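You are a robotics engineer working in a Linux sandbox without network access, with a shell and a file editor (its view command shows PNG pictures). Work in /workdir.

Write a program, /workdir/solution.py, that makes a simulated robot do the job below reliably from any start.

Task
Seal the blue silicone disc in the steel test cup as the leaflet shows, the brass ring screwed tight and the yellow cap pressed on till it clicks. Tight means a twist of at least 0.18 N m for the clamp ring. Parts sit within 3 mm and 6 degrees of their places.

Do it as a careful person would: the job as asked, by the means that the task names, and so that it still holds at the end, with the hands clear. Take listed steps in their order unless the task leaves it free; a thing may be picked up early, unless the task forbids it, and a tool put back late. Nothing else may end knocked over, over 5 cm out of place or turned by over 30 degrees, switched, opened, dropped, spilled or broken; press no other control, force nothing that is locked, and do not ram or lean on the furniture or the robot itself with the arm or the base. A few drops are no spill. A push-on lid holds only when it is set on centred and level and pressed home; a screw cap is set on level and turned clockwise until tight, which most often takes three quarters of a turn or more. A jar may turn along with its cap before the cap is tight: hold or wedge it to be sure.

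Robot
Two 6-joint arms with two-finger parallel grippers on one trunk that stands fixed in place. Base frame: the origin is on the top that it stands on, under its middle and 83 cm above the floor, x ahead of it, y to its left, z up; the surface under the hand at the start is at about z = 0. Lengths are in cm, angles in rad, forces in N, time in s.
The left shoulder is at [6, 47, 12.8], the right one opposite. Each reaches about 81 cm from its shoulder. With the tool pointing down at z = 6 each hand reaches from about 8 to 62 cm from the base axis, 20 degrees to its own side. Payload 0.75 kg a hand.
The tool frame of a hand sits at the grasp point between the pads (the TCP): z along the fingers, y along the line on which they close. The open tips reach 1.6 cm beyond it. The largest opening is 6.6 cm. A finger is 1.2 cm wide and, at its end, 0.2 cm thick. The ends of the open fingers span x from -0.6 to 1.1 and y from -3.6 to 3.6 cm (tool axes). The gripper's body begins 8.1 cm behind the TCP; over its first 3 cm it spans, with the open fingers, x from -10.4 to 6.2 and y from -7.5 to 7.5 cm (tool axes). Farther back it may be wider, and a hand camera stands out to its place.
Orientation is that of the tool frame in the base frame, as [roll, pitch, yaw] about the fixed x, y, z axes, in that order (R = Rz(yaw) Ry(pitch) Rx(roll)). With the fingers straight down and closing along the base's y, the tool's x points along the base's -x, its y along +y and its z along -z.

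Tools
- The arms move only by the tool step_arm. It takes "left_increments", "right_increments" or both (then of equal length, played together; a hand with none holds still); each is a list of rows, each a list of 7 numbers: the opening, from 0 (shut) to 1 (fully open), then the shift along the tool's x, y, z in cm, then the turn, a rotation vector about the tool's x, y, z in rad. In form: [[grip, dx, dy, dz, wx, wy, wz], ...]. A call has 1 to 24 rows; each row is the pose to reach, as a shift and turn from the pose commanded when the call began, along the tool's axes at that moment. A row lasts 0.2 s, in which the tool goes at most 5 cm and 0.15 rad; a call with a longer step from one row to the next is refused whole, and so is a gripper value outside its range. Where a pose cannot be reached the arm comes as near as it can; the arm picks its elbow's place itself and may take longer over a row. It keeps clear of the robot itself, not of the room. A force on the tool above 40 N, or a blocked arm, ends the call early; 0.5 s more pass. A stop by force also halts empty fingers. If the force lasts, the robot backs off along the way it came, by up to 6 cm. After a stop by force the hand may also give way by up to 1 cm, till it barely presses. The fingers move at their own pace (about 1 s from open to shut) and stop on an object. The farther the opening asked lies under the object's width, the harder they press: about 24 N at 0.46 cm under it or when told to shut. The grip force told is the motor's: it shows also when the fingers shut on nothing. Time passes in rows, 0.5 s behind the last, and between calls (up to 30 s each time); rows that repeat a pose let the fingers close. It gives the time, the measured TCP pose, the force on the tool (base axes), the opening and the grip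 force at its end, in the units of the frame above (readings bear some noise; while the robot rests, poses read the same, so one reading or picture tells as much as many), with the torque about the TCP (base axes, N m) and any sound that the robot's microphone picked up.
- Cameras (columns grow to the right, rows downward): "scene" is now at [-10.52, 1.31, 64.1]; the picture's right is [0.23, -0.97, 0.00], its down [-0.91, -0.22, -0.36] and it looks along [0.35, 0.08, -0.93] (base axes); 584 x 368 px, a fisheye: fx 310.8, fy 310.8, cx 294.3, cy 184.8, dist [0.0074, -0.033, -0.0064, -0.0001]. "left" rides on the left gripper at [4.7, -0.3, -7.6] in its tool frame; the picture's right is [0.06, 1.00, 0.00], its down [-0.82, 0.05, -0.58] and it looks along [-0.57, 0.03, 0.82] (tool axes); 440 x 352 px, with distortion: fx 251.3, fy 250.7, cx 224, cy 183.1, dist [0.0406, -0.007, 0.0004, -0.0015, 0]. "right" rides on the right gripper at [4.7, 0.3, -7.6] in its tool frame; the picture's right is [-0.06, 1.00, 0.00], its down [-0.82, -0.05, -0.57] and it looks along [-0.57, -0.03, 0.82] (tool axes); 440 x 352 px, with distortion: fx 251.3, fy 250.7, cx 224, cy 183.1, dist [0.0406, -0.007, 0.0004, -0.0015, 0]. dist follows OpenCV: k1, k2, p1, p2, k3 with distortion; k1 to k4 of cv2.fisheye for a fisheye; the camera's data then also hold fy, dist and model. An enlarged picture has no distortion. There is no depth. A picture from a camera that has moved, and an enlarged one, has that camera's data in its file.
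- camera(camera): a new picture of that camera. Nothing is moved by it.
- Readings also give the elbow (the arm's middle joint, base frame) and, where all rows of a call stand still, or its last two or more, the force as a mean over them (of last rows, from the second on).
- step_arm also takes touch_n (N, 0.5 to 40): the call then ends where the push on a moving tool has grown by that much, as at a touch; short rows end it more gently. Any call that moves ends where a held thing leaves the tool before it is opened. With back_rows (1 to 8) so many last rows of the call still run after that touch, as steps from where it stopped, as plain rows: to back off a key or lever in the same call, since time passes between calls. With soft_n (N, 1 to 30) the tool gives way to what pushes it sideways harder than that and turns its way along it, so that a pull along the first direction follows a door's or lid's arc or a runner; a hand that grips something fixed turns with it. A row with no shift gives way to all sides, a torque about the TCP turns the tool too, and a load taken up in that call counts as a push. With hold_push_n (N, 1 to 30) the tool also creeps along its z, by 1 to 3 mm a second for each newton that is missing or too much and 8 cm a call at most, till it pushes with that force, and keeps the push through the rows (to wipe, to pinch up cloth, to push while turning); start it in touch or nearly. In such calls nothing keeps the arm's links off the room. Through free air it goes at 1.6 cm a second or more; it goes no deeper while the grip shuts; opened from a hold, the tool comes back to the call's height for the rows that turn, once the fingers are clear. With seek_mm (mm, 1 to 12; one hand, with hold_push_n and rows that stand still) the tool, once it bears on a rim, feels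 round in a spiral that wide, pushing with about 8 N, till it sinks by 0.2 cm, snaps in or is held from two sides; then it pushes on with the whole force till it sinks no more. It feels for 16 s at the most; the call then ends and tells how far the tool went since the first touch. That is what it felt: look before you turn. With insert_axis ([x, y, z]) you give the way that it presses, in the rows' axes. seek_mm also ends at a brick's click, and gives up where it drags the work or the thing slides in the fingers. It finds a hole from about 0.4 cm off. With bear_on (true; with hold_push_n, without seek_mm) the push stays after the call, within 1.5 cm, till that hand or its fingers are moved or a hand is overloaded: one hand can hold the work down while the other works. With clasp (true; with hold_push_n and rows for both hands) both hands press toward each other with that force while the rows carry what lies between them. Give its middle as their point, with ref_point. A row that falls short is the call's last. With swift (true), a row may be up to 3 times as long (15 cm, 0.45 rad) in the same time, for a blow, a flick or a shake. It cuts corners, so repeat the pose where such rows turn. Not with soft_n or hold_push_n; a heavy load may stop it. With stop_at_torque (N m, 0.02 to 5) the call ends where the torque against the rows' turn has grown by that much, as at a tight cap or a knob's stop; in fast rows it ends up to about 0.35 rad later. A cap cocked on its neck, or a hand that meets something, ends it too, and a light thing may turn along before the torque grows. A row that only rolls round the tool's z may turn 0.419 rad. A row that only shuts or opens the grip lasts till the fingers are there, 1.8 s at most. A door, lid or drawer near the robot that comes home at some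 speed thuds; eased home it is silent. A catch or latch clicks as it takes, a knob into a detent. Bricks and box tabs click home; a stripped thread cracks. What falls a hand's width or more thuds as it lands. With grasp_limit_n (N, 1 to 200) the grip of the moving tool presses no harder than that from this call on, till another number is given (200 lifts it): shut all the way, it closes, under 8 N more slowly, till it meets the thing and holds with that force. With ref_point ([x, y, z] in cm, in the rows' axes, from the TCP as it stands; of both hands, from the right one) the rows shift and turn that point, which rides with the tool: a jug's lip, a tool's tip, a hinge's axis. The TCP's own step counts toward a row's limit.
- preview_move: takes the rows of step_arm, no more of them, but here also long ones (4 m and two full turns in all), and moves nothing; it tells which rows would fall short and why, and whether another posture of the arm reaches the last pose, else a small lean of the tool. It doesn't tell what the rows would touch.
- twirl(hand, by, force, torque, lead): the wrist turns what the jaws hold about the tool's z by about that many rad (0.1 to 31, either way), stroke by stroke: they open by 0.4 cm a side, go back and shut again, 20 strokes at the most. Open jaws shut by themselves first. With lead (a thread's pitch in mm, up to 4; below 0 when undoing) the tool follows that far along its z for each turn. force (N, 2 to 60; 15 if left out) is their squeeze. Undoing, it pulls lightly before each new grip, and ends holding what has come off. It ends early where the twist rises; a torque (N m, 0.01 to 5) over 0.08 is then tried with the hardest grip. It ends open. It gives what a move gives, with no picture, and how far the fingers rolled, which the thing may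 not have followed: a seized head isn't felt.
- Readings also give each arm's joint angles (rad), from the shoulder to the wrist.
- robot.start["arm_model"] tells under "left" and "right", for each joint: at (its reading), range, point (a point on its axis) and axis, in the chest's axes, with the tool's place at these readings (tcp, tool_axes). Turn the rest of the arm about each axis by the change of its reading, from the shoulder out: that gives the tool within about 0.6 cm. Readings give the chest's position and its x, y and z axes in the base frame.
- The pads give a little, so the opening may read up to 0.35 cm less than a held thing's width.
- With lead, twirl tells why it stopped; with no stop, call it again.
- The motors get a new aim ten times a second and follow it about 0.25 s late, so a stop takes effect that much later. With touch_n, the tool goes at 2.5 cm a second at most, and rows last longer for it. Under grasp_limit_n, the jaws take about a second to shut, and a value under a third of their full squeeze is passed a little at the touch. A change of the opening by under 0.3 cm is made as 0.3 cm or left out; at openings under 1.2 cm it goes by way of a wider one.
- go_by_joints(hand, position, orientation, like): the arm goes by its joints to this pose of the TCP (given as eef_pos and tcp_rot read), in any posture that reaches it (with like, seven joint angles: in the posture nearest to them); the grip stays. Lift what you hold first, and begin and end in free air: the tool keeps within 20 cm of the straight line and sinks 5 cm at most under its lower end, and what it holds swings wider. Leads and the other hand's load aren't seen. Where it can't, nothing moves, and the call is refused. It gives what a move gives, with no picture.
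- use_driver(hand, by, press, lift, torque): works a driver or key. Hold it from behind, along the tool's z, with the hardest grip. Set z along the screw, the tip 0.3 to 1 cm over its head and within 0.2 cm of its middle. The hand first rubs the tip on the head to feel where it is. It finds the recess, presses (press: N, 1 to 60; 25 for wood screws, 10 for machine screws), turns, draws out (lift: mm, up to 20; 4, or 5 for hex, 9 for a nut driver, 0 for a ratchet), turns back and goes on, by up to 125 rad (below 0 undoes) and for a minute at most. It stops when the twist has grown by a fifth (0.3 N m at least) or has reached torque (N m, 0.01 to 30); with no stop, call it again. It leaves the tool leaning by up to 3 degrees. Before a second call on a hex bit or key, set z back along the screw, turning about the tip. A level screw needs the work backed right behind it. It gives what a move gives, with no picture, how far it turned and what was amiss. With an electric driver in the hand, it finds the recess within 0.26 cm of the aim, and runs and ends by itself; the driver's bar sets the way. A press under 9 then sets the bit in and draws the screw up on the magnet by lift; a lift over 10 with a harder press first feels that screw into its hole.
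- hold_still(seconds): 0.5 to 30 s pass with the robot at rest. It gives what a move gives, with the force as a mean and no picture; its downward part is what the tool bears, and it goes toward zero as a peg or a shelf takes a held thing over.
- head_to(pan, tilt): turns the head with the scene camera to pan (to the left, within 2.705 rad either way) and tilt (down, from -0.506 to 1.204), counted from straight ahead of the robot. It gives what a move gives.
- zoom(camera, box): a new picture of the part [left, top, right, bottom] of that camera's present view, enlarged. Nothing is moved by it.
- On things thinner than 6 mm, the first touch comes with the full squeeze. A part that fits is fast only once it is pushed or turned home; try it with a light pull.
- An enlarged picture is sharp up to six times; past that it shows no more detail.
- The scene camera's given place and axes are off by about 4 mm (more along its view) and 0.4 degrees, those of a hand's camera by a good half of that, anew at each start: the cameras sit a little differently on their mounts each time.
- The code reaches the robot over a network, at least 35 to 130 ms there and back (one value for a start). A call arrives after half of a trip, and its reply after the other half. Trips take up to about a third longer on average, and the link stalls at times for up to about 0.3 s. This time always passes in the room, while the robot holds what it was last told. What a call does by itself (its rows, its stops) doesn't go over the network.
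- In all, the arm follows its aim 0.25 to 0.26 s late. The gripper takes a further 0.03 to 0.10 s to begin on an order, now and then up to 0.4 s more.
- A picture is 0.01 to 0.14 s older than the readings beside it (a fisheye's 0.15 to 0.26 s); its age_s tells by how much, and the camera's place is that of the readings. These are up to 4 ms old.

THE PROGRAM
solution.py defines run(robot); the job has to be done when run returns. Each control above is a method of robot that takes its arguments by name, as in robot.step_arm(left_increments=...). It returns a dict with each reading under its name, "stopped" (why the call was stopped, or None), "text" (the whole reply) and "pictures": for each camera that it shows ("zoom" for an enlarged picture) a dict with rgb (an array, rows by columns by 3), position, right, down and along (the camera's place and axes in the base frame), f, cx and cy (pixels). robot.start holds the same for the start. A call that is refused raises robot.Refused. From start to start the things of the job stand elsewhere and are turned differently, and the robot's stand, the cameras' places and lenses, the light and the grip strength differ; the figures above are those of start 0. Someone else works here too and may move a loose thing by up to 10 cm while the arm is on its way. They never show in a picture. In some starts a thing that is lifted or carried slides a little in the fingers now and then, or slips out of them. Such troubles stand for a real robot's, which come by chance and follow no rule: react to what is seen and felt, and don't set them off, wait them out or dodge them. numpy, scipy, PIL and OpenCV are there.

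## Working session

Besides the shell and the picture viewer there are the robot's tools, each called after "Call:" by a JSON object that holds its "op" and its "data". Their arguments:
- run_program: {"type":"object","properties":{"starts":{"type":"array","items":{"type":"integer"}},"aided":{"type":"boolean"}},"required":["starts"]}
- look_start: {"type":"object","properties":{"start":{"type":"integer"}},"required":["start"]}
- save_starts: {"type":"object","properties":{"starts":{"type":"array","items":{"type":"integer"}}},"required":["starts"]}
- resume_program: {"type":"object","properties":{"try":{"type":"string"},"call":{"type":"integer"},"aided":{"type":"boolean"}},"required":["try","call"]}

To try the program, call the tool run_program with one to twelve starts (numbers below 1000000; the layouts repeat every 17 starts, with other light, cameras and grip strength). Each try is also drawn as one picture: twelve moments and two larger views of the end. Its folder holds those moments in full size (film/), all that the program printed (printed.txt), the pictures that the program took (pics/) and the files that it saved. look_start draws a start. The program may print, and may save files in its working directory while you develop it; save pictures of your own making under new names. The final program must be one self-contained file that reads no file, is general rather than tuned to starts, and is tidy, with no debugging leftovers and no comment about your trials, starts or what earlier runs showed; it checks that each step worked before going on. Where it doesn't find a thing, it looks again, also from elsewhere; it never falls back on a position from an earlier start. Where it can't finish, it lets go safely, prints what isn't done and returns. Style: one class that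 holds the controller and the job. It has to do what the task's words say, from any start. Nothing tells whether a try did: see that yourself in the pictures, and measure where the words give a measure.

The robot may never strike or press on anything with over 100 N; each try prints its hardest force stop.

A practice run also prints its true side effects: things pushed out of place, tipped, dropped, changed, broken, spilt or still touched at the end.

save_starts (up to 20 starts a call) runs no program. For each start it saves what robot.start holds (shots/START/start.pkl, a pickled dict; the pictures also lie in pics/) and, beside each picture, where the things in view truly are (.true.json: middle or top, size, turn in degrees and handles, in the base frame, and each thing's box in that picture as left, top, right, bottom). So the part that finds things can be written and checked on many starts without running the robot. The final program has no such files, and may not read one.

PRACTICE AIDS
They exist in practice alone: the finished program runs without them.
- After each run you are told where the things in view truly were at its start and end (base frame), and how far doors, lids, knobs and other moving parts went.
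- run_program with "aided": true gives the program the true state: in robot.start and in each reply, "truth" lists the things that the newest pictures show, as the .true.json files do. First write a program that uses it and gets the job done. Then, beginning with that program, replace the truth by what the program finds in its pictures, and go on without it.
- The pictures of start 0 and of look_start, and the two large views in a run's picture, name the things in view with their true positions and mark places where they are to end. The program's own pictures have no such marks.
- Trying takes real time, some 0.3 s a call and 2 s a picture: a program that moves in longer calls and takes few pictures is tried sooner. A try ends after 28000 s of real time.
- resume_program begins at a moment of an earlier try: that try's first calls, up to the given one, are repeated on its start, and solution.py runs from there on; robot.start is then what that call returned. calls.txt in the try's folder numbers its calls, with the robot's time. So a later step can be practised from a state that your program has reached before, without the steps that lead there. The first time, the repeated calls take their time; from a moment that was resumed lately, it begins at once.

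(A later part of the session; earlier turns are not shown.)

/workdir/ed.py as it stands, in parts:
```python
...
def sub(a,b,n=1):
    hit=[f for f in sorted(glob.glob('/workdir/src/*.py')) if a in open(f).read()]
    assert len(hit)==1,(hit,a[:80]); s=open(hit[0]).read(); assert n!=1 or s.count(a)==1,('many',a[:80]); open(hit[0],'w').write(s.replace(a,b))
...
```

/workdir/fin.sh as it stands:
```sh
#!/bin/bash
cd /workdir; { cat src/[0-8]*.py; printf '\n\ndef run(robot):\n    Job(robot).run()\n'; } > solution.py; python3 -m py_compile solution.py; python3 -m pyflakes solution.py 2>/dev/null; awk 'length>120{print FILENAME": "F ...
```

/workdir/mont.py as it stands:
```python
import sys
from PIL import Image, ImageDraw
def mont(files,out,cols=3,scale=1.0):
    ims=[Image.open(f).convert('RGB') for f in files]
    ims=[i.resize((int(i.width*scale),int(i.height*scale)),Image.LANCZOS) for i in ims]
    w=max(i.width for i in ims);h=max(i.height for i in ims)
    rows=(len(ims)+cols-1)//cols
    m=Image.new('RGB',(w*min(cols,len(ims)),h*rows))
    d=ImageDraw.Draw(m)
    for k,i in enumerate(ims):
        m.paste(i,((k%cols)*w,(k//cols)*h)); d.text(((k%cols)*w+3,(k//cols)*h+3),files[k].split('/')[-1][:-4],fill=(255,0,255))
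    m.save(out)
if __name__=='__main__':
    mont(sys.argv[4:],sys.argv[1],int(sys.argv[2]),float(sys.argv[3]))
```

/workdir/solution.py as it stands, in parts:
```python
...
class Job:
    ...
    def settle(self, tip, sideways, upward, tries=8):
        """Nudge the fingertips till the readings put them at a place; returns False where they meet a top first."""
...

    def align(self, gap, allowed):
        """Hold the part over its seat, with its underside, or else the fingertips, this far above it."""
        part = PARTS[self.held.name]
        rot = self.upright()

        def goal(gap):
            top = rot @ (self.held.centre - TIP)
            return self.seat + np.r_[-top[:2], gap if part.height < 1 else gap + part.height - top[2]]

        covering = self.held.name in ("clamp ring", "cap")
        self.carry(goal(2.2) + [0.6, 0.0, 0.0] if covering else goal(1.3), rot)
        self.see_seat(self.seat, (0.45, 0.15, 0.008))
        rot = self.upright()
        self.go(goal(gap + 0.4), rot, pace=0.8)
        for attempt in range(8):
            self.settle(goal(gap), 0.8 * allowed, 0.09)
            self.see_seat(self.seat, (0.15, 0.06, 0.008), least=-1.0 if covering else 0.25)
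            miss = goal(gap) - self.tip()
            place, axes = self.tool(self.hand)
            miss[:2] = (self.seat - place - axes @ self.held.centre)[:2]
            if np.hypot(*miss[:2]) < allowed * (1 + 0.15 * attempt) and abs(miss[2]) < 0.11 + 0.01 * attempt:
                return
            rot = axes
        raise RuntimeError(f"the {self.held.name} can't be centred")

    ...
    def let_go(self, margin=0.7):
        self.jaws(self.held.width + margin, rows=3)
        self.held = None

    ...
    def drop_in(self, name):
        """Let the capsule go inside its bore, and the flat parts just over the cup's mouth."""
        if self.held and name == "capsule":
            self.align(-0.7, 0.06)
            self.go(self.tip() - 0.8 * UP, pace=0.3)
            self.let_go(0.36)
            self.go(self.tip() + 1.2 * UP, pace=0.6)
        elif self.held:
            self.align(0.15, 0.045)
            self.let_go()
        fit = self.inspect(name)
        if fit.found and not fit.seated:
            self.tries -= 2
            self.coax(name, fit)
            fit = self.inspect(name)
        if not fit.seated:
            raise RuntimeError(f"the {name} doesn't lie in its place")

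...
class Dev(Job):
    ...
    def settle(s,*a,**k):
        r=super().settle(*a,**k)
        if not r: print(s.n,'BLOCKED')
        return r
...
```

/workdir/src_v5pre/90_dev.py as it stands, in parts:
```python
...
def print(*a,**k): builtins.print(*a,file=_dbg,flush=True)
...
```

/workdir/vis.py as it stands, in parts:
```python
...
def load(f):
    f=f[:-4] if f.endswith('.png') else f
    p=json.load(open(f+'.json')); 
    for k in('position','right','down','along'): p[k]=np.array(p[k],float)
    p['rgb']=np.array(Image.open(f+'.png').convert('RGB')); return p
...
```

```bash
cd /workdir; cat > lost.py <<'E'
import pickle,sys,glob,re,numpy as np
np.set_printoptions(suppress=True,precision=2)
for r in sys.argv[1:]:
  for d in sorted(glob.glob(f'runs/{r}_start*')):
    txt=open(d+'/dbg.txt').read(); L=pickle.load(open(d+'/log.pkl','rb'))
    for m in re.finditer(r'SETBACK the gasket is not in the fingers @(\d+)',txt):
        n=int(m[1]); out=[]
        for e in L[max(n-16,0):n+1]:
            r_=e['r']
            if 'left_eef_pos' not in r_: out.append('look'); continue
            h='left' if r_['left_opening']<5 else 'right'
            G=[t['centre'] for t in r_.get('truth') or [] if 'gasket' in t['name'] and t['centre'][2]>2.5]
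            C=[t['centre'] for t in r_.get('truth') or [] if 'cup' in t['name']]
            g=max(G,key=lambda c:c[2]) if G else None
            out.append('%.1f'%g[2]+('/%.1f'%np.hypot(g[0]-C[0][0],g[1]-C[0][1]) if C else '') if g else '-')
        print(d[5:],n,' '.join(out))
E
python3 lost.py 069; python3 gp.py 069
```

```text
069_start101 108 3.6/7.7 5.9/7.6 6.0/0.2 look 5.3/0.1 5.1/0.1 5.1/0.1 4.9/0.3 3.4/0.1 3.4/0.1 3.4/0.1 3.4/0.1 3.4/0.1 look 3.4/0.1 3.4/0.1 3.4/0.1
069_start102 145 3.4/0.1 3.4/0.1 3.4/0.1 3.4/0.1 look 3.4/0.1 3.4/0.1 3.4/0.1 3.4/0.1 3.4/0.1 3.4/0.1 3.4/0.1 3.4/0.1 3.4/0.1 3.4/0.1 3.4/0.1 look
069_start103 113 - - 3.6/22.5 3.9/7.4 5.7/7.4 6.1/0.2 look 5.3/0.2 5.2/0.1 4.9/0.1 4.9/0.2 4.9/0.1 3.4/0.0 look 3.4/0.0 3.4/0.0 3.4/0.0
069_start103 192 3.5/7.6 5.7/7.6 6.5/0.2 look 3.8/0.0 3.8/0.0 3.8/0.0 3.8/0.0 3.8/0.0 3.8/0.0 3.8/0.0 3.8/0.0 3.8/0.0 look 3.8/0.0 3.8/0.0 3.8/0.0
069_start105 115 5.2/0.2 4.8/0.1 4.8/0.2 4.8/0.0 look 4.8/0.0 4.8/0.2 3.4/0.1 3.4/0.1 3.4/0.1 3.4/0.1 3.4/0.1 3.4/0.1 look 3.4/0.1 3.4/0.1 3.4/0.1
069_start105 199 3.4/0.1 3.4/0.1 4.0/16.6 3.7/7.5 6.3/7.6 5.9/0.0 look 5.1/0.2 3.8/0.1 3.8/0.1 3.8/0.1 3.8/0.1 3.8/0.1 3.8/0.1 3.8/0.1 3.8/0.1 look
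069_start97 84 3.6/7.5 6.1/7.6 6.2/0.1 look 5.1/0.1 5.0/0.3 4.1/0.3 4.1/0.3 4.0/0.4 4.0/0.4 4.0/0.3 3.4/0.0 3.4/0.0 look 3.4/0.0 3.4/0.0 3.4/0.0
069_start97 312 3.4/0.0 3.4/0.0 3.5/23.1 3.6/7.8 5.5/7.7 5.6/0.2 look 5.0/0.2 3.8/0.1 3.8/0.1 3.8/0.1 3.8/0.1 3.8/0.1 look 3.8/0.1 3.8/0.1 3.8/0.1
069/100 2x 0.70/0.33 0.46>0.42 ok0.43 | 4x 0.47/0.47 0.44>0.38 ok0.39
069/101 11x 0.53/0.43 0.46>0.36 ok0.36 | 12x 0.17/- 0.47>0.42 lift | 6x 0.40/0.03 0.42>0.13 lift | 2x 0.43/0.33 0.40>0.36 ok0.38
069/102 4x 0.60/0.40 0.38>0.39 ok0.39 | 1x 0.90/0.70 0.44>0.42 ok0.43
069/103 2x 0.43/0.03 0.48>-0.09 lift | 4x 0.50/0.97 0.48>0.46 ok0.44 | 1x 0.73/1.07 0.42>0.38 ok0.39
069/104 4x 0.43/0.40 0.38>0.30 ok0.31 | 16x 0.47/0.10 0.41>-0.21 lift | 6x 0.50/0.70 0.47>0.37 ok0.38
069/105 2x 0.67/0.57 0.42>0.34 ok0.35 | 2x 0.53/0.37 0.36>0.38 ok0.40
069/106 4x 0.50/0.57 0.42>0.26 ok0.30 | 2x 0.77/0.57 0.44>0.41 ok0.43
069/107 2x 0.63/0.63 0.44>0.45 ok0.46 | 2x 0.57/0.37 0.41>0.37 ok0.38
069/108 10x 0.87/0.80 0.47>0.30 ok0.26 | 4x 0.47/0.40 0.43>0.36 ok0.38
069/97 2x 0.43/0.30 0.42>0.39 ok0.40 | 9x 0.43/0.23 0.37>0.25 lift | 6x 0.43/0.23 0.39>0.33 lift | 4x 0.70/0.07 0.42>0.34 lift | 10x 0.50/0.33 0.42>0.19 ok0.19
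069/98 4x 0.47/0.50 0.44>0.39 ok0.40 | 11x 0.43/0.10 0.47>0.36 lift | 11x 0.63/0.27 0.48>0.39 ok0.41
```

```bash
cd /workdir; for r in 053 057 058 059 069; do echo $r $(ls -d runs/${r}_start*/dbg.txt | wc -l) $(cat runs/${r}_start*/dbg.txt | grep -c "SETBACK the gasket is not in the fingers") coax/insp $(cat runs/${r}_start*/dbg.txt | grep -c "INSPECT False gasket True"); done; grep -n "self.align(" src_v3/40_job.py src_v4/40_job.py src_v5pre/40_job.py; python3 lost.py 053 058 059; python3 rel.py 053 058 | head -30
```

```text
053 10 1 coax/insp 0
057 5 1 coax/insp 0
058 11 4 coax/insp 0
059 12 6 coax/insp 11
069 11 8 coax/insp 0
src_v3/40_job.py:85:            self.align(-0.7 if PARTS[name].height > 1 else 0.25, 0.07)
src_v3/40_job.py:134:            self.align(0.4, 0.07)
src_v3/40_job.py:167:            self.align(0.3, 0.08)
src_v4/40_job.py:87:            self.align(-0.7 if PARTS[name].height > 1 else 0.25, 0.07)
src_v4/40_job.py:135:            self.align(0.4, 0.07)
src_v4/40_job.py:165:            self.align(0.3, 0.08)
src_v5pre/40_job.py:88:            self.align(-0.7 if PARTS[name].height > 1 else 0.25, 0.07)
src_v5pre/40_job.py:136:            self.align(0.4, 0.07)
src_v5pre/40_job.py:166:            self.align(0.3, 0.08)
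058_start80 258 3.4/0.0 3.4/0.0 3.4/0.0 3.4/0.0 3.4/0.0 look 3.4/0.0 3.4/0.0 3.4/0.0 3.9/15.0 3.6/7.6 3.4/0.0 3.4/0.0 look 3.4/0.0 3.4/0.0 3.4/0.0
058_start82 125 - - - - - look - - - 3.7/20.6 - - - look - - -
058_start84 145 3.4/0.1 3.4/0.1 3.4/0.1 3.4/0.1 3.4/0.1 look 3.4/0.1 3.4/0.1 3.4/0.1 3.9/28.9 3.6/7.7 5.5/7.8 3.4/0.1 look 3.4/0.1 3.4/0.1 3.4/0.1
058_start84 210 look look 3.4/0.1 3.4/0.1 look 3.4/0.1 look 3.4/0.1 3.4/0.1 3.4/0.1 3.4/0.1 3.4/0.1 3.4/0.1 3.4/0.1 3.4/0.1 - look
059_start86 103 - - 3.6/22.5 2.9/7.6 5.6/7.6 5.6/0.3 look 5.0/0.2 4.8/0.1 4.8/0.1 4.6/0.1 4.6/0.1 4.9/0.0 4.9/0.3 3.4/0.0 3.4/0.0 look
059_start86 254 3.6/7.5 5.7/7.5 6.3/0.1 look 4.8/0.1 3.8/0.0 3.8/0.0 3.8/0.0 3.8/0.0 3.8/0.0 3.8/0.0 3.8/0.0 3.8/0.0 look 3.8/0.0 3.8/0.0 3.8/0.0
059_start88 222 3.7/7.7 6.0/7.7 6.1/0.1 look 5.4/0.2 3.8/0.1 3.8/0.1 3.8/0.1 3.8/0.1 3.8/0.1 3.8/0.1 3.8/0.1 3.8/0.1 look 3.8/0.1 3.8/0.1 3.8/0.1
059_start92 214 3.4/0.0 3.4/0.0 look 3.4/0.0 3.4/0.0 3.4/0.0 3.4/0.0 3.4/0.0 3.4/0.0 3.6/27.4 3.4/0.0 5.3/7.7 3.4/0.0 look 3.4/0.0 3.4/0.0 3.4/0.0
059_start95 142 3.7/7.6 5.8/7.7 6.0/0.2 look 5.1/0.1 4.9/0.1 4.9/0.1 5.1/0.1 5.1/0.1 5.1/0.1 5.0/0.2 3.4/0.0 3.4/0.0 look 3.4/0.0 3.4/0.0 3.4/0.0
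059_start96 118 3.6/7.5 6.0/7.5 6.0/0.2 look 5.5/0.1 5.0/0.0 5.0/0.2 5.0/0.1 5.0/0.1 5.0/0.2 3.4/0.1 3.4/0.1 3.4/0.1 look 3.4/0.1 3.4/0.1 3.4/0.1Traceback (most recent call last):
  File "/workdir/rel.py", line 9, in <module>
    name=re.match(r'INSPECT \w+ (.*?) (True|False)',l)[1]
         ~~~~~~~~~~~~~~~~~~~~~~~~~~~~~~~~~~~~~~~~~~~~~^^^
TypeError: 'NoneType' object is not subscriptable
```

```bash
cd /workdir; cat ed.py; python3 - <<'E'
from ed import *
sub('''    def align(self, gap, allowed):
        """Hold the part over its seat, with its underside, or else the fingertips, this far above it."""''','''    def align(self, gap, allowed, upward=0.09):
        """Hold the part over its seat, with its underside, or else the fingertips, this far above it."""''')
sub("self.settle(goal(gap), 0.8 * allowed, 0.09)","self.settle(goal(gap), 0.8 * allowed, upward)")
sub("abs(miss[2]) < 0.11 + 0.01 * attempt:","abs(miss[2]) < upward + 0.01 * (2 + attempt):")
sub('''        elif self.held:
            self.align(0.15, 0.045)
            self.let_go()
''','''        elif self.held and name == "gasket":
            self.align(0.3, 0.05, 0.12)
            self.let_go()
        elif self.held:
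            self.align(0.15, 0.045)
            self.let_go()
''')
E
./fin.sh; cp -r src src_v6; cp solution.py final_v6.py
```

```text
import glob
def sub(a,b,n=1):
    hit=[f for f in sorted(glob.glob('/workdir/src/*.py')) if a in open(f).read()]
    assert len(hit)==1,(hit,a[:80]); s=open(hit[0]).read(); assert n!=1 or s.count(a)==1,('many',a[:80]); open(hit[0],'w').write(s.replace(a,b))
def method(name,text):
    """replace a whole method of Job"""
    import re
    for f in sorted(glob.glob('/workdir/src/[0-8]*.py')):
        s=open(f).read(); m=re.search(r'(    @staticmethod\n)?    def %s\(.*?(?=\n    (def |@|# ---)|\Z)'%name,s,re.S)
        if m:
            t=text.strip('\n')+'\n' if text else ''
            s=s[:m.start()]+t+s[m.end()+(0 if text else 1):]
            if m.end()==len(m.string) and not f.endswith('40_job.py'): s=s.rstrip('\n')+'\n\n'
            open(f,'w').write(s); return
    raise KeyError(name)
1213 solution.py
```

Call:
{"op": "run_program", "data": {"starts": [109,110,111,112,113,114,115,116,117,118,119,120]}}

```text
start 109: the program ran to its end; ended at 538 s after 377 calls; force stops 0; side effects: none; picture: runs/070_start109/film.png
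truly, at the start (base frame, cm): test cup middle [24.4, -5.4, 2.2], turned -154.0 degrees; desiccant capsule middle [30.5, 18.8, 1.8], turned -114.0 degrees; flat gasket middle [23.6, 22.0, 1.7], turned -114.0 degrees; silicone disc middle [20.3, 14.7, 1.7], turned -114.0 degrees; flat gasket middle [27.1, 11.6, 1.7], turned -114.0 degrees; slip ring middle [19.8, -17.6, 2.0], turned -90.0 degrees; clamp ring middle [36.7, -20.9, 1.2], turned -99.0 degrees; dust cap middle [11.3, -30.6, 0.6], turned -172.0 degrees; parts board middle [22.8, -21.6, 0.9], turned -90.0 degrees; parts board middle [24.7, 17.1, 0.9], turned -114.0 degrees; table sign middle [54.0, 28.0, 5.5], turned -174.0 degrees; sealed pad case middle [32.2, -42.5, 1.6], turned -86.0 degrees; sealed button tin middle [23.5, -42.5, 1.7], turned -97.0 degrees; parts board middle [27.0, -42.5, 0.4], turned -90.0 degrees; leaflet middle [65.0, -11.3, 13.3], turned -106.0 degrees
truly, at the end (base frame, cm): test cup middle [24.1, -5.2, 2.2], turned 128.0 degrees; desiccant capsule middle [24.1, -5.3, 2.0], turned 172.0 degrees; flat gasket middle [24.1, -5.2, 3.4], turned 165.0 degrees; clamp ring middle [24.1, -5.2, 4.6], turned -177.0 degrees; dust cap middle [24.1, -5.2, 5.6], turned 157.0 degrees; sealed button tin middle [23.5, -42.5, 1.7], turned -97.0 degrees; parts board middle [27.0, -42.5, 0.4], turned -90.0 degrees; sealed pad case middle [32.2, -42.5, 1.6], turned -86.0 degrees; parts board middle [22.8, -21.6, 0.9], turned -90.0 degrees; parts board middle [24.7, 17.1, 0.9], turned -114.0 degrees; rubber strip middle [35.0, 60.0, 1.9], turned 180.0 degrees; parts board middle [35.0, 60.5, 0.8], turned 180.0 degrees; table sign middle [54.0, 28.0, 5.5], turned -174.0 degrees
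truly, parts that move: seventh island drawer slides from 0 (shut) to 360 (open) mm: 0 at the start, 0 to 0 on the way, 0 at the end

start 110: the program ran to its end; ended at 624 s after 423 calls; force stops 0; side effects: none; picture: runs/070_start110/film.png
truly, at the start (base frame, cm): test cup middle [21.3, 4.2, 2.2], turned -59.0 degrees; desiccant capsule middle [28.5, 26.5, 1.8], turned -82.0 degrees; flat gasket middle [21.1, 25.4, 1.7], turned -82.0 degrees; silicone disc middle [22.2, 17.5, 1.7], turned -82.0 degrees; flat gasket middle [29.7, 18.6, 1.7], turned -82.0 degrees; slip ring middle [18.6, -16.2, 2.0], turned -113.0 degrees; clamp ring middle [40.5, -21.3, 1.2], turned 25.0 degrees; dust cap middle [25.9, -7.1, 0.6], turned 59.0 degrees; parts board middle [24.6, 21.9, 0.9], turned -82.0 degrees; parts board middle [19.9, -21.1, 0.9], turned -113.0 degrees; table sign middle [54.0, 28.0, 5.5], turned -174.0 degrees; leaflet middle [72.1, -3.0, 13.3], turned -97.0 degrees; sealed pad case middle [32.2, -42.5, 1.6], turned -86.0 degrees; parts board middle [27.0, -42.5, 0.4], turned -90.0 degrees; sealed button tin middle [23.5, -42.5, 1.7], turned -97.0 degrees
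truly, at the end (base frame, cm): test cup middle [21.6, 4.4, 2.2], turned -85.0 degrees; desiccant capsule middle [21.6, 4.3, 2.0], turned -107.0 degrees; flat gasket middle [21.6, 4.4, 3.8], turned -103.0 degrees; silicone disc middle [21.7, 4.4, 3.6], turned -103.0 degrees; flat gasket middle [21.7, 4.4, 3.4], turned -106.0 degrees; clamp ring middle [21.6, 4.4, 4.6], turned -24.0 degrees; dust cap middle [21.6, 4.4, 5.6], turned 59.0 degrees; sealed button tin middle [23.5, -42.5, 1.7], turned -97.0 degrees; parts board middle [27.0, -42.5, 0.4], turned -90.0 degrees; sealed pad case middle [32.2, -42.5, 1.6], turned -86.0 degrees; parts board middle [24.6, 21.9, 0.9], turned -82.0 degrees; parts board middle [19.9, -21.1, 0.9], turned -113.0 degrees; rubber strip middle [35.0, 60.0, 1.9], turned 180.0 degrees; parts board middle [35.0, 60.5, 0.8], turned 180.0 degrees; table sign middle [54.0, 28.0, 5.5], turned -174.0 degrees
truly, parts that move: sixth island drawer slides from 0 (shut) to 360 (open) mm: 0 at the start, 0 to 0 on the way, 0 at the end

start 111: the program ran to its end; ended at 568 s after 376 calls; force stops 0; side effects: none; picture: runs/070_start111/film.png
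truly, at the start (base frame, cm): test cup middle [17.8, 4.2, 2.2], turned -4.0 degrees; desiccant capsule middle [28.6, 27.6, 1.8], turned -74.0 degrees; flat gasket middle [21.4, 25.5, 1.7], turned -74.0 degrees; silicone disc middle [23.6, 17.8, 1.7], turned -74.0 degrees; flat gasket middle [30.8, 19.9, 1.7], turned -74.0 degrees; slip ring middle [22.6, -14.4, 2.0], turned -90.0 degrees; clamp ring middle [31.3, -31.3, 1.2], turned 92.0 degrees; dust cap middle [16.4, -26.5, 1.1], turned 0.0 degrees; parts board middle [25.6, -18.4, 0.9], turned -90.0 degrees; parts board middle [25.4, 22.5, 0.9], turned -74.0 degrees; table sign middle [54.0, 28.0, 5.5], turned -174.0 degrees
truly, at the end (base frame, cm): test cup middle [17.9, 3.7, 2.2], turned -23.0 degrees; desiccant capsule middle [17.9, 3.6, 2.0], turned -88.0 degrees; flat gasket middle [17.9, 3.7, 3.8], turned -95.0 degrees; silicone disc middle [17.9, 3.7, 3.6], turned -93.0 degrees; flat gasket middle [17.9, 3.7, 3.4], turned -94.0 degrees; clamp ring middle [17.9, 3.7, 4.6], turned 66.0 degrees; dust cap middle [17.9, 3.7, 5.6], turned -19.0 degrees; sealed button tin middle [23.5, -42.5, 1.7], turned -97.0 degrees; parts board middle [27.0, -42.5, 0.4], turned -90.0 degrees; sealed pad case middle [32.2, -42.5, 1.6], turned -86.0 degrees; parts board middle [25.4, 22.5, 0.9], turned -74.0 degrees; parts board middle [25.6, -18.4, 0.9], turned -90.0 degrees; rubber strip middle [35.0, 60.0, 1.9], turned 180.0 degrees; parts board middle [35.0, 60.5, 0.8], turned 180.0 degrees; table sign middle [54.0, 28.0, 5.5], turned -174.0 degrees
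truly, parts that move: sixth island drawer slides from 0 (shut) to 360 (open) mm: 0 at the start, 0 to 0 on the way, 0 at the end

start 112: the program ran to its end; ended at 207 s after 130 calls; force stops 0; side effects: vc cup is still touched; picture: runs/070_start112/film.png
truly, at the start (base frame, cm): test cup middle [19.1, -6.9, 2.2], turned 177.0 degrees; desiccant capsule middle [30.9, 22.3, 1.8], turned -103.0 degrees; flat gasket middle [23.6, 24.0, 1.7], turned -103.0 degrees; silicone disc middle [21.8, 16.2, 1.7], turned -103.0 degrees; flat gasket middle [29.1, 14.5, 1.7], turned -103.0 degrees; slip ring middle [22.0, -16.6, 2.0], turned -100.0 degrees; clamp ring middle [34.5, -23.4, 1.6], turned 24.0 degrees; dust cap middle [17.6, 3.1, 0.6], turned -174.0 degrees; parts board middle [24.3, -21.1, 0.9], turned -100.0 degrees; parts board middle [25.6, 19.4, 0.9], turned -103.0 degrees; table sign middle [54.0, 28.0, 5.5], turned -174.0 degrees; sealed pad case middle [32.2, -42.5, 1.6], turned -86.0 degrees; sealed button tin middle [23.5, -42.5, 1.7], turned -97.0 degrees; parts board middle [27.0, -42.5, 0.4], turned -90.0 degrees; wiring chart middle [65.0, 42.7, 17.6], turned 180.0 degrees; leaflet middle [73.6, -2.6, 13.3], turned -79.0 degrees
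truly, at the end (base frame, cm): test cup middle [22.2, 34.4, 22.3], turned 178.0 degrees; desiccant capsule middle [22.1, 34.4, 22.1], turned -99.0 degrees; flat gasket middle [23.6, 24.0, 1.7], turned -103.0 degrees; silicone disc middle [21.8, 16.2, 1.7], turned -103.0 degrees; flat gasket middle [29.1, 14.5, 1.7], turned -103.0 degrees; slip ring middle [22.0, -16.6, 2.0], turned -100.0 degrees; clamp ring middle [34.5, -23.4, 1.6], turned 24.0 degrees; dust cap middle [17.6, 3.1, 0.6], turned -174.0 degrees; sealed button tin middle [23.5, -42.5, 1.7], turned -97.0 degrees; parts board middle [27.0, -42.5, 0.4], turned -90.0 degrees; sealed pad case middle [32.2, -42.5, 1.6], turned -86.0 degrees; parts board middle [24.3, -21.1, 0.9], turned -100.0 degrees; parts board middle [25.6, 19.4, 0.9], turned -103.0 degrees; rubber strip middle [35.0, 60.0, 1.9], turned 180.0 degrees; parts board middle [35.0, 60.5, 0.8], turned 180.0 degrees; table sign middle [54.0, 28.0, 5.5], turned -174.0 degrees
Not fitted: capsule, gasket, disc, gasket, slip ring, clamp ring, cap (the cup is not where it was seen).

start 113: the program ran to its end; ended at 652 s after 473 calls; force stops 0; side effects: none; picture: runs/070_start113/film.png
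truly, at the start (base frame, cm): test cup middle [9.7, 1.7, 2.2], turned 92.0 degrees; desiccant capsule middle [30.8, 11.6, 1.8], turned -109.0 degrees; flat gasket middle [23.7, 14.0, 1.7], turned -109.0 degrees; silicone disc middle [21.1, 6.5, 1.7], turned -109.0 degrees; flat gasket middle [28.2, 4.0, 1.7], turned -109.0 degrees; slip ring middle [21.9, -15.9, 2.0], turned -81.0 degrees; clamp ring middle [36.4, -24.4, 1.6], turned -46.0 degrees; dust cap middle [24.8, -27.2, 1.4], turned -176.0 degrees; parts board middle [25.4, -19.4, 0.9], turned -81.0 degrees; parts board middle [25.2, 9.3, 0.9], turned -109.0 degrees; table sign middle [54.0, 28.0, 5.5], turned -174.0 degrees; sealed pad case middle [32.2, -42.5, 1.6], turned -86.0 degrees; sealed button tin middle [23.5, -42.5, 1.7], turned -97.0 degrees; parts board middle [27.0, -42.5, 0.4], turned -90.0 degrees; leaflet middle [69.3, -10.8, 13.3], turned -107.0 degrees
truly, at the end (base frame, cm): test cup middle [17.7, -4.9, 2.2], turned 86.0 degrees; desiccant capsule middle [17.8, -4.8, 2.0], turned -141.0 degrees; flat gasket middle [17.7, -4.8, 3.4], turned -159.0 degrees; clamp ring middle [17.7, -4.9, 4.6], turned -110.0 degrees; dust cap middle [17.7, -4.9, 5.6], turned -176.0 degrees; sealed button tin middle [23.5, -42.5, 1.7], turned -97.0 degrees; parts board middle [27.0, -42.5, 0.4], turned -90.0 degrees; sealed pad case middle [32.2, -42.5, 1.6], turned -86.0 degrees; parts board middle [25.4, -19.4, 0.9], turned -81.0 degrees; parts board middle [25.2, 9.5, 0.9], turned -109.0 degrees; rubber strip middle [35.0, 60.0, 1.9], turned 180.0 degrees; parts board middle [35.0, 60.5, 0.8], turned 180.0 degrees; table sign middle [54.0, 28.0, 5.5], turned -174.0 degrees
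truly, parts that move: sixth island drawer slides from 0 (shut) to 360 (open) mm: 0 at the start, 0 to 0 on the way, 0 at the end

start 114: the program ran to its end; ended at 611 s after 433 calls; force stops 0; side effects: none; picture: runs/070_start114/film.png
truly, at the start (base frame, cm): test cup middle [26.6, -2.7, 2.2], turned -9.0 degrees; desiccant capsule middle [30.9, 19.7, 1.8], turned -89.0 degrees; flat gasket middle [23.4, 19.7, 1.7], turned -89.0 degrees; silicone disc middle [23.4, 11.7, 1.7], turned -89.0 degrees; flat gasket middle [30.9, 11.7, 1.7], turned -89.0 degrees; slip ring middle [18.1, -16.6, 2.0], turned -106.0 degrees; clamp ring middle [27.9, -27.3, 1.8], turned -119.0 degrees; dust cap middle [18.7, -3.8, 0.6], turned -39.0 degrees; parts board middle [19.9, -21.3, 0.9], turned -106.0 degrees; parts board middle [26.4, 15.7, 0.9], turned -89.0 degrees; table sign middle [54.0, 28.0, 5.5], turned -174.0 degrees; sealed pad case middle [32.2, -42.5, 1.6], turned -86.0 degrees; sealed button tin middle [23.5, -42.5, 1.7], turned -97.0 degrees; parts board middle [27.0, -42.5, 0.4], turned -90.0 degrees; leaflet middle [70.4, -1.5, 13.3], turned -92.0 degrees
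truly, at the end (base frame, cm): test cup middle [26.7, -2.8, 2.2], turned -35.0 degrees; desiccant capsule middle [26.8, -2.8, 2.0], turned -120.0 degrees; flat gasket middle [26.7, -2.7, 3.8], turned -117.0 degrees; silicone disc middle [26.8, -2.8, 3.6], turned -117.0 degrees; flat gasket middle [26.7, -2.7, 3.4], turned -111.0 degrees; clamp ring middle [26.7, -2.8, 4.6], turned -159.0 degrees; dust cap middle [26.7, -2.8, 5.6], turned -39.0 degrees; sealed button tin middle [23.5, -42.5, 1.7], turned -97.0 degrees; parts board middle [27.0, -42.5, 0.4], turned -90.0 degrees; sealed pad case middle [32.2, -42.5, 1.6], turned -86.0 degrees; parts board middle [19.9, -21.3, 0.9], turned -106.0 degrees; parts board middle [26.4, 15.8, 0.9], turned -89.0 degrees; rubber strip middle [35.0, 60.0, 1.9], turned 180.0 degrees; parts board middle [35.0, 60.5, 0.8], turned 180.0 degrees; table sign middle [54.0, 28.0, 5.5], turned -174.0 degrees
truly, parts that move: sixth island drawer slides from 0 (shut) to 360 (open) mm: 0 at the start, 0 to 0 on the way, 0 at the end

start 115: the program ran to its end; ended at 580 s after 404 calls; force stops 0; side effects: none; picture: runs/070_start115/film.png
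truly, at the start (base frame, cm): test cup middle [20.8, 0.0, 2.2], turned 59.0 degrees; desiccant capsule middle [31.0, 20.4, 1.8], turned -94.0 degrees; flat gasket middle [23.5, 21.0, 1.7], turned -94.0 degrees; silicone disc middle [23.0, 13.0, 1.7], turned -94.0 degrees; flat gasket middle [30.4, 12.4, 1.7], turned -94.0 degrees; slip ring middle [23.5, -14.0, 2.0], turned -95.0 degrees; clamp ring middle [28.9, -32.0, 1.2], turned -61.0 degrees; dust cap middle [9.1, -29.7, 0.6], turned -138.0 degrees; parts board middle [26.1, -18.3, 0.9], turned -95.0 degrees; parts board middle [26.2, 16.7, 0.9], turned -94.0 degrees; table sign middle [54.0, 28.0, 5.5], turned -174.0 degrees; sealed pad case middle [32.2, -42.5, 1.6], turned -86.0 degrees; sealed button tin middle [23.5, -42.5, 1.7], turned -97.0 degrees; parts board middle [27.0, -42.5, 0.4], turned -90.0 degrees; leaflet middle [70.4, -8.0, 13.3], turned -103.0 degrees; wiring chart middle [65.0, 42.7, 17.6], turned 180.0 degrees
truly, at the end (base frame, cm): test cup middle [21.0, 0.2, 2.2], turned -25.0 degrees; desiccant capsule middle [21.1, 0.1, 2.0], turned 179.0 degrees; flat gasket middle [21.0, 0.1, 3.4], turned 170.0 degrees; clamp ring middle [21.0, 0.2, 4.6], turned -149.0 degrees; dust cap middle [21.0, 0.2, 5.6], turned -143.0 degrees; sealed button tin middle [23.5, -42.5, 1.7], turned -97.0 degrees; parts board middle [27.0, -42.5, 0.4], turned -90.0 degrees; sealed pad case middle [32.2, -42.5, 1.6], turned -86.0 degrees; parts board middle [26.1, -18.3, 0.9], turned -95.0 degrees; parts board middle [26.2, 16.8, 0.9], turned -94.0 degrees; rubber strip middle [35.0, 60.0, 1.9], turned 180.0 degrees; parts board middle [35.0, 60.5, 0.8], turned 180.0 degrees; table sign middle [54.0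, 28.0, 5.5], turned -174.0 degrees
truly, parts that move: sixth island drawer slides from 0 (shut) to 360 (open) mm: 0 at the start, 0 to 0 on the way, 0 at the end; seventh island drawer slides from 0 (shut) to 360 (open) mm: 0 at the start, 0 to 0 on the way, 0 at the end

start 116: the program ran to its end; ended at 566 s after 372 calls; force stops 0; side effects: none; picture: runs/070_start116/film.png
truly, at the start (base frame, cm): test cup middle [9.0, 6.2, 2.2], turned 96.0 degrees; desiccant capsule middle [27.3, 28.1, 1.8], turned -76.0 degrees; flat gasket middle [20.0, 26.2, 1.7], turned -76.0 degrees; silicone disc middle [21.9, 18.5, 1.7], turned -76.0 degrees; flat gasket middle [29.2, 20.3, 1.7], turned -76.0 degrees; slip ring middle [18.8, -15.4, 2.0], turned -79.0 degrees; clamp ring middle [32.5, -19.9, 1.8], turned 58.0 degrees; dust cap middle [21.8, -4.4, 0.6], turned -175.0 degrees; sealed pad case middle [32.2, -42.5, 1.6], turned -86.0 degrees; parts board middle [27.0, -42.5, 0.4], turned -90.0 degrees; sealed button tin middle [23.5, -42.5, 1.7], turned -97.0 degrees; parts board middle [23.9, 23.1, 0.9], turned -76.0 degrees; table sign middle [54.0, 28.0, 5.5], turned -174.0 degrees; parts board middle [22.5, -18.7, 0.9], turned -79.0 degrees; rubber strip middle [35.0, 60.0, 1.9], turned -180.0 degrees; wiring chart middle [65.0, 42.8, 17.6], turned -180.0 degrees
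truly, at the end (base frame, cm): test cup middle [31.0, -0.7, 2.2], turned 69.0 degrees; desiccant capsule middle [31.0, -0.8, 2.0], turned -110.0 degrees; silicone disc middle [31.0, -0.7, 3.6], turned -110.0 degrees; flat gasket middle [31.0, -0.7, 3.4], turned -109.0 degrees; clamp ring middle [31.0, -0.7, 4.6], turned 19.0 degrees; dust cap middle [31.0, -0.7, 5.6], turned -176.0 degrees; sealed button tin middle [23.5, -42.5, 1.7], turned -97.0 degrees; parts board middle [27.0, -42.5, 0.4], turned -90.0 degrees; sealed pad case middle [32.2, -42.5, 1.6], turned -86.0 degrees; parts board middle [23.8, 23.1, 0.9], turned -76.0 degrees; parts board middle [22.5, -18.7, 0.9], turned -79.0 degrees; rubber strip middle [35.0, 60.0, 1.9], turned -180.0 degrees; parts board middle [35.0, 60.5, 0.8], turned -180.0 degrees; table sign middle [54.0, 28.0, 5.5], turned -174.0 degrees
truly, parts that move: sixth island drawer slides from 0 (shut) to 360 (open) mm: 0 at the start, 0 to 0 on the way, 0 at the end

start 117: the program ran to its end; ended at 545 s after 362 calls; force stops 0; side effects: none; picture: runs/070_start117/film.png
truly, at the start (base frame, cm): test cup middle [14.2, 6.0, 2.2], turned -95.0 degrees; desiccant capsule middle [29.1, 24.7, 1.8], turned -95.0 degrees; flat gasket middle [21.6, 25.3, 1.7], turned -95.0 degrees; silicone disc middle [20.9, 17.4, 1.7], turned -95.0 degrees; flat gasket middle [28.3, 16.7, 1.7], turned -95.0 degrees; slip ring middle [19.4, -14.6, 2.0], turned -84.0 degrees; clamp ring middle [39.8, -26.2, 1.2], turned 115.0 degrees; dust cap middle [8.4, -22.5, 0.6], turned 176.0 degrees; parts board middle [22.8, -18.3, 0.9], turned -84.0 degrees; parts board middle [24.2, 21.1, 0.9], turned -95.0 degrees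; leaflet middle [68.3, -11.6, 13.3], turned -94.0 degrees; table sign middle [54.0, 28.0, 5.5], turned -174.0 degrees; sealed pad case middle [32.2, -42.5, 1.6], turned -86.0 degrees; parts board middle [27.0, -42.5, 0.4], turned -90.0 degrees; sealed button tin middle [23.5, -42.5, 1.7], turned -97.0 degrees
truly, at the end (base frame, cm): test cup middle [17.1, -0.6, 2.2], turned 97.0 degrees; desiccant capsule middle [17.1, -0.6, 2.0], turned 93.0 degrees; flat gasket middle [17.1, -0.6, 3.8], turned 98.0 degrees; silicone disc middle [17.1, -0.6, 3.6], turned 97.0 degrees; flat gasket middle [17.1, -0.6, 3.4], turned 97.0 degrees; clamp ring middle [17.1, -0.6, 4.6], turned -74.0 degrees; dust cap middle [17.1, -0.6, 5.6], turned 177.0 degrees; sealed button tin middle [23.5, -42.5, 1.7], turned -97.0 degrees; parts board middle [27.0, -42.5, 0.4], turned -90.0 degrees; sealed pad case middle [32.2, -42.5, 1.6], turned -86.0 degrees; parts board middle [24.2, 21.1, 0.9], turned -95.0 degrees; parts board middle [22.8, -18.3, 0.9], turned -84.0 degrees; rubber strip middle [35.0, 60.0, 1.9], turned 180.0 degrees; parts board middle [35.0, 60.5, 0.8], turned 180.0 degrees; table sign middle [54.0, 28.0, 5.5], turned -174.0 degrees
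truly, parts that move: sixth island drawer slides from 0 (shut) to 360 (open) mm: 0 at the start, 0 to 0 on the way, 0 at the end

start 118: the program ran to its end; ended at 694 s after 456 calls; force stops 0; side effects: none; picture: runs/070_start118/film.png
truly, at the start (base frame, cm): test cup middle [25.5, -4.1, 2.2], turned -111.0 degrees; desiccant capsule middle [29.1, 22.8, 1.8], turned -104.0 degrees; flat gasket middle [21.8, 24.6, 1.7], turned -104.0 degrees; silicone disc middle [19.8, 16.9, 1.7], turned -104.0 degrees; flat gasket middle [27.1, 15.0, 1.7], turned -104.0 degrees; slip ring middle [23.9, -15.6, 2.0], turned -101.0 degrees; clamp ring middle [40.7, -24.4, 1.2], turned -131.0 degrees; dust cap middle [15.0, 0.8, 0.6], turned -89.0 degrees; parts board middle [26.1, -20.1, 0.9], turned -101.0 degrees; parts board middle [23.7, 20.0, 0.9], turned -104.0 degrees; table sign middle [54.0, 28.0, 5.5], turned -174.0 degrees; sealed button tin middle [23.5, -42.5, 1.7], turned -97.0 degrees; sealed pad case middle [32.2, -42.5, 1.6], turned -86.0 degrees; parts board middle [27.0, -42.5, 0.4], turned -90.0 degrees; leaflet middle [68.5, -3.6, 13.3], turned -98.0 degrees; sixth island drawer middle [8.2, -16.0, -17.1], slid to 0.0 (shut 0.0, open 36.0)
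truly, at the end (base frame, cm): test cup middle [25.2, -4.2, 2.2], turned -142.0 degrees; desiccant capsule middle [25.2, -4.2, 2.0], turned -142.0 degrees; flat gasket middle [25.2, -4.2, 3.4], turned -136.0 degrees; clamp ring middle [25.2, -4.2, 4.6], turned -166.0 degrees; dust cap middle [25.2, -4.2, 5.6], turned -87.0 degrees; sealed button tin middle [23.5, -42.5, 1.7], turned -97.0 degrees; parts board middle [27.0, -42.5, 0.4], turned -90.0 degrees; sealed pad case middle [32.2, -42.5, 1.6], turned -86.0 degrees; parts board middle [23.7, 20.0, 0.9], turned -104.0 degrees; parts board middle [26.1, -20.1, 0.9], turned -101.0 degrees; rubber strip middle [35.0, 60.0, 1.9], turned 180.0 degrees; parts board middle [35.0, 60.5, 0.8], turned 180.0 degrees; table sign middle [54.0, 28.0, 5.5], turned -174.0 degrees
truly, parts that move: sixth island drawer slides from 0 (shut) to 360 (open) mm: 0 at the start, 0 to 0 on the way, 0 at the end

start 119: the program ran to its end; ended at 594 s after 414 calls; force stops 0; side effects: none; picture: runs/070_start119/film.png
truly, at the start (base frame, cm): test cup middle [2.5, -23.5, 2.2], turned -140.0 degrees; desiccant capsule middle [29.5, 14.4, 1.8], turned -78.0 degrees; flat gasket middle [22.2, 12.9, 1.7], turned -78.0 degrees; silicone disc middle [23.8, 5.1, 1.7], turned -78.0 degrees; flat gasket middle [31.1, 6.6, 1.7], turned -78.0 degrees; slip ring middle [21.6, -14.4, 2.0], turned -89.0 degrees; clamp ring middle [38.6, -27.2, 1.2], turned -127.0 degrees; dust cap middle [11.1, 6.5, 0.6], turned -108.0 degrees; rubber strip middle [35.0, 60.0, 1.9], turned -180.0 degrees; parts board middle [35.0, 60.5, 0.8], turned -180.0 degrees; strip fixture middle [54.0, 58.8, 3.7], turned -180.0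 degrees; wiring chart middle [65.0, 42.8, 17.6], turned -180.0 degrees; table sign middle [54.0, 28.0, 5.5], turned -174.0 degrees; sealed pad case middle [32.2, -42.5, 1.6], turned -86.0 degrees; sealed button tin middle [23.5, -42.5, 1.7], turned -97.0 degrees; parts board middle [27.0, -42.5, 0.4], turned -90.0 degrees
truly, at the end (base frame, cm): test cup middle [17.6, -4.7, 2.2], turned -161.0 degrees; clamp ring middle [17.6, -4.7, 4.6], turned -148.0 degrees; dust cap middle [17.6, -4.7, 5.6], turned -110.0 degrees; sealed button tin middle [23.5, -42.5, 1.7], turned -97.0 degrees; parts board middle [27.0, -42.5, 0.4], turned -90.0 degrees; sealed pad case middle [32.2, -42.5, 1.6], turned -86.0 degrees; parts board middle [24.6, -18.3, 0.9], turned -89.0 degrees; parts board middle [25.9, 9.6, 0.9], turned -78.0 degrees; rubber strip middle [35.0, 60.0, 1.9], turned -180.0 degrees; parts board middle [35.0, 60.5, 0.8], turned -180.0 degrees; table sign middle [54.0, 28.0, 5.5], turned -174.0 degrees
truly, parts that move: sixth island drawer slides from 0 (shut) to 360 (open) mm: 0 at the start, 0 to 0 on the way, 0 at the end

start 120: the simulator could not run this start; take another
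```

```bash
cd /workdir; ls runs/070_start112 runs/070_start112/pics | head -70 | tr '\n' ' '; echo; head -60 runs/070_start112/calls.txt | cut -c1-200
```

```text
runs/070_start112: calls.txt film film.png pics printed.txt solution.py  runs/070_start112/pics: 000_left.json 000_left.png 000_right.json 000_right.png 000_scene.json 000_scene.png 005_scene.json 005_scene.png 006_zoom.json 006_zoom.png 007_zoom.json 007_zoom.png 010_zoom.json 010_zoom.png 012_zoom.json 012_zoom.png 015_zoom.json 015_zoom.png 017_zoom.json 017_zoom.png 022_zoom.json 022_zoom.png 026_zoom.json 026_zoom.png 035_zoom.json 035_zoom.png 043_zoom.json 043_zoom.png 050_zoom.json 050_zoom.png 055_scene.json 055_scene.png 056_zoom.json 056_zoom.png 057_zoom.json 057_zoom.png 060_zoom.json 060_zoom.png 065_scene.json 065_scene.png 066_zoom.json 066_zoom.png 067_zoom.json 067_zoom.png 070_zoom.json 070_zoom.png 075_scene.json 075_scene.png 076_zoom.json 076_zoom.png 077_zoom.json 077_zoom.png 080_zoom.json 080_zoom.png 085_scene.json 085_scene.png 086_zoom.json 086_zoom.png 087_zoom.json 087_zoom.png 089_zoom.json 
1 2.8 s step_arm
2 5.8 s step_arm
3 7.1 s head_to
4 7.2 s camera
5 7.2 s zoom
6 7.3 s zoom
7 14.3 s step_arm
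8 14.4 s zoom
9 17.6 s step_arm
10 17.7 s zoom
11 21.8 s step_arm
12 21.9 s zoom
13 23.9 s step_arm
14 24.0 s zoom
15 26.1 s step_arm
16 27.4 s step_arm
17 28.8 s step_arm
18 28.9 s zoom
19 32.2 s step_arm
20 33.8 s step_arm
21 33.8 s zoom
22 34.8 s step_arm
23 35.6 s step_arm
24 36.4 s step_arm
25 37.9 s step_arm
26 41.9 s step_arm
27 43.7 s step_arm
28 46.1 s step_arm
29 46.2 s zoom
30 48.4 s step_arm
31 49.8 s step_arm
32 51.2 s step_arm
33 52.6 s step_arm
34 54.0 s step_arm
35 54.0 s zoom
36 56.5 s step_arm
37 57.9 s step_arm
38 59.7 s step_arm
39 61.5 s step_arm
40 62.9 s step_arm
41 63.0 s zoom
42 63.8 s step_arm
43 68.4 s step_arm
44 69.5 s head_to
45 69.6 s camera
46 69.7 s zoom
47 69.8 s zoom
48 74.7 s step_arm
49 74.8 s zoom
50 77.5 s step_arm
51 81.5 s step_arm
52 82.5 s head_to
53 82.6 s camera
54 82.7 s zoom
55 82.8 s zoom
56 87.7 s step_arm
57 87.7 s zoom
58 90.4 s step_arm
59 94.4 s step_arm
60 95.5 s head_to
```

View /workdir/runs/070_start112/film.png

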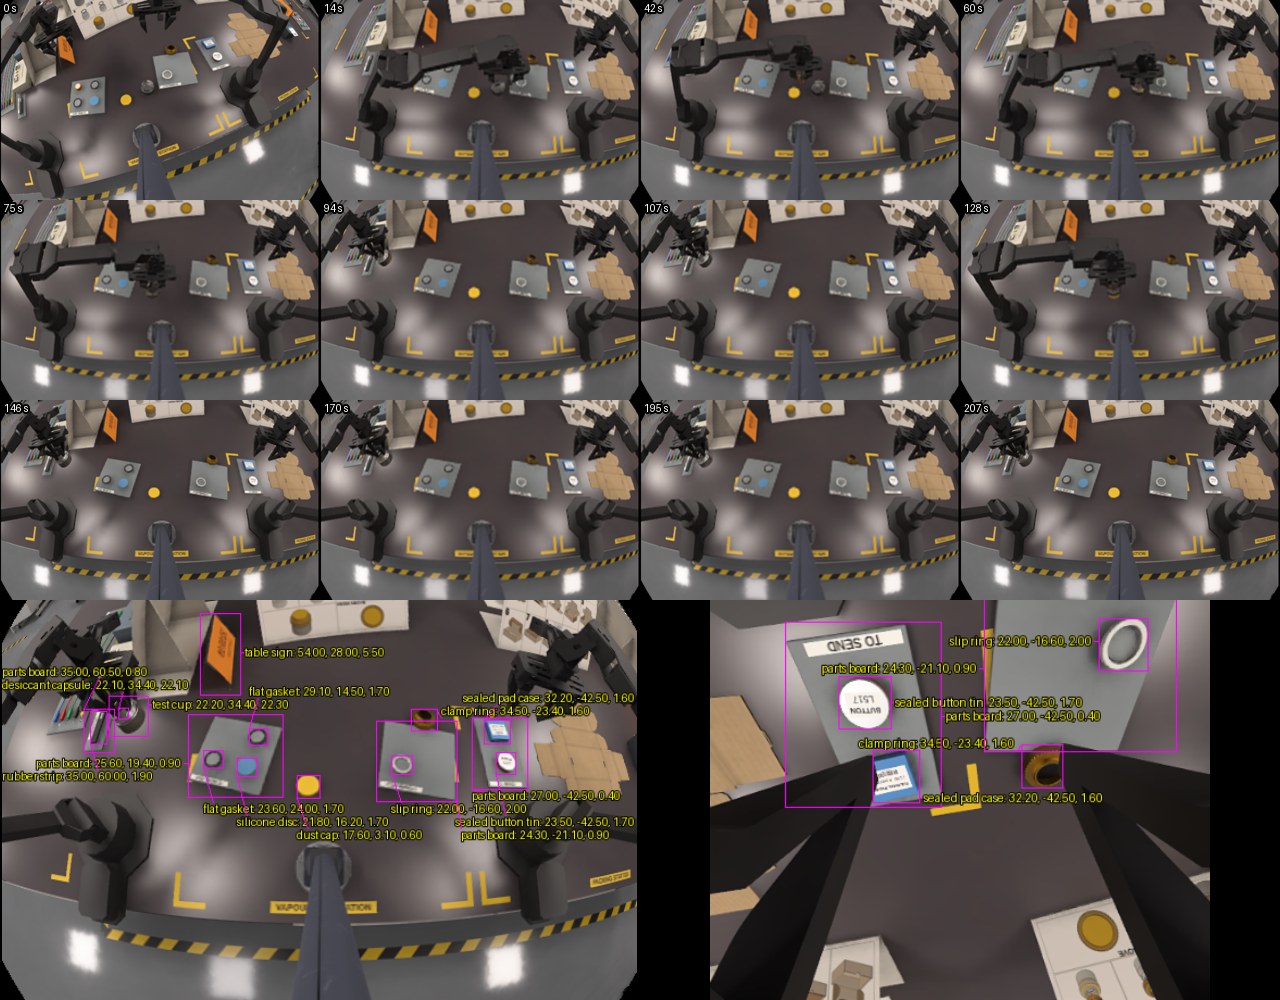

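```bash
cd /workdir; python3 mont.py /tmp/m.png 4 0.8 runs/070_start112/pics/0{26,35,43,50}_zoom.png
```

```text
(no output)
```

View /tmp/m.png

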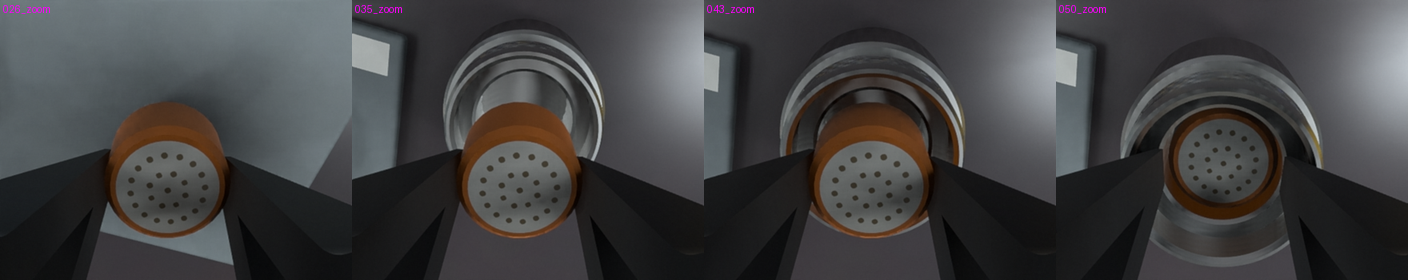

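```bash
cd /workdir; for n in 035 043 050; do python3 -c "
import json;d=json.load(open('runs/070_start112/pics/${n}_zoom.json'));print(d['position'],d['along'])"; done; cat > solution.py <<'E'
def run(robot):
    s=robot.start
    print({k:s[k] for k in s if k.startswith('left') and 'joint' not in k and 'elbow' not in k})
    r=robot.zoom(camera='left',box=[110,100,330,280])
    print([(t['name'],t['centre'],t.get('tilt')) for t in r.get('truth',[]) if 'cup' in t['name'] or 'caps' in t['name']])
E
```

```text
[15.59, -6.79, 15.81] [0.55, 0.062, -0.8329]
[15.6, -6.77, 13.78] [0.548, 0.0689, -0.8336]
[15.45, -6.55, 15.14] [0.5446, 0.0686, -0.8359]
```

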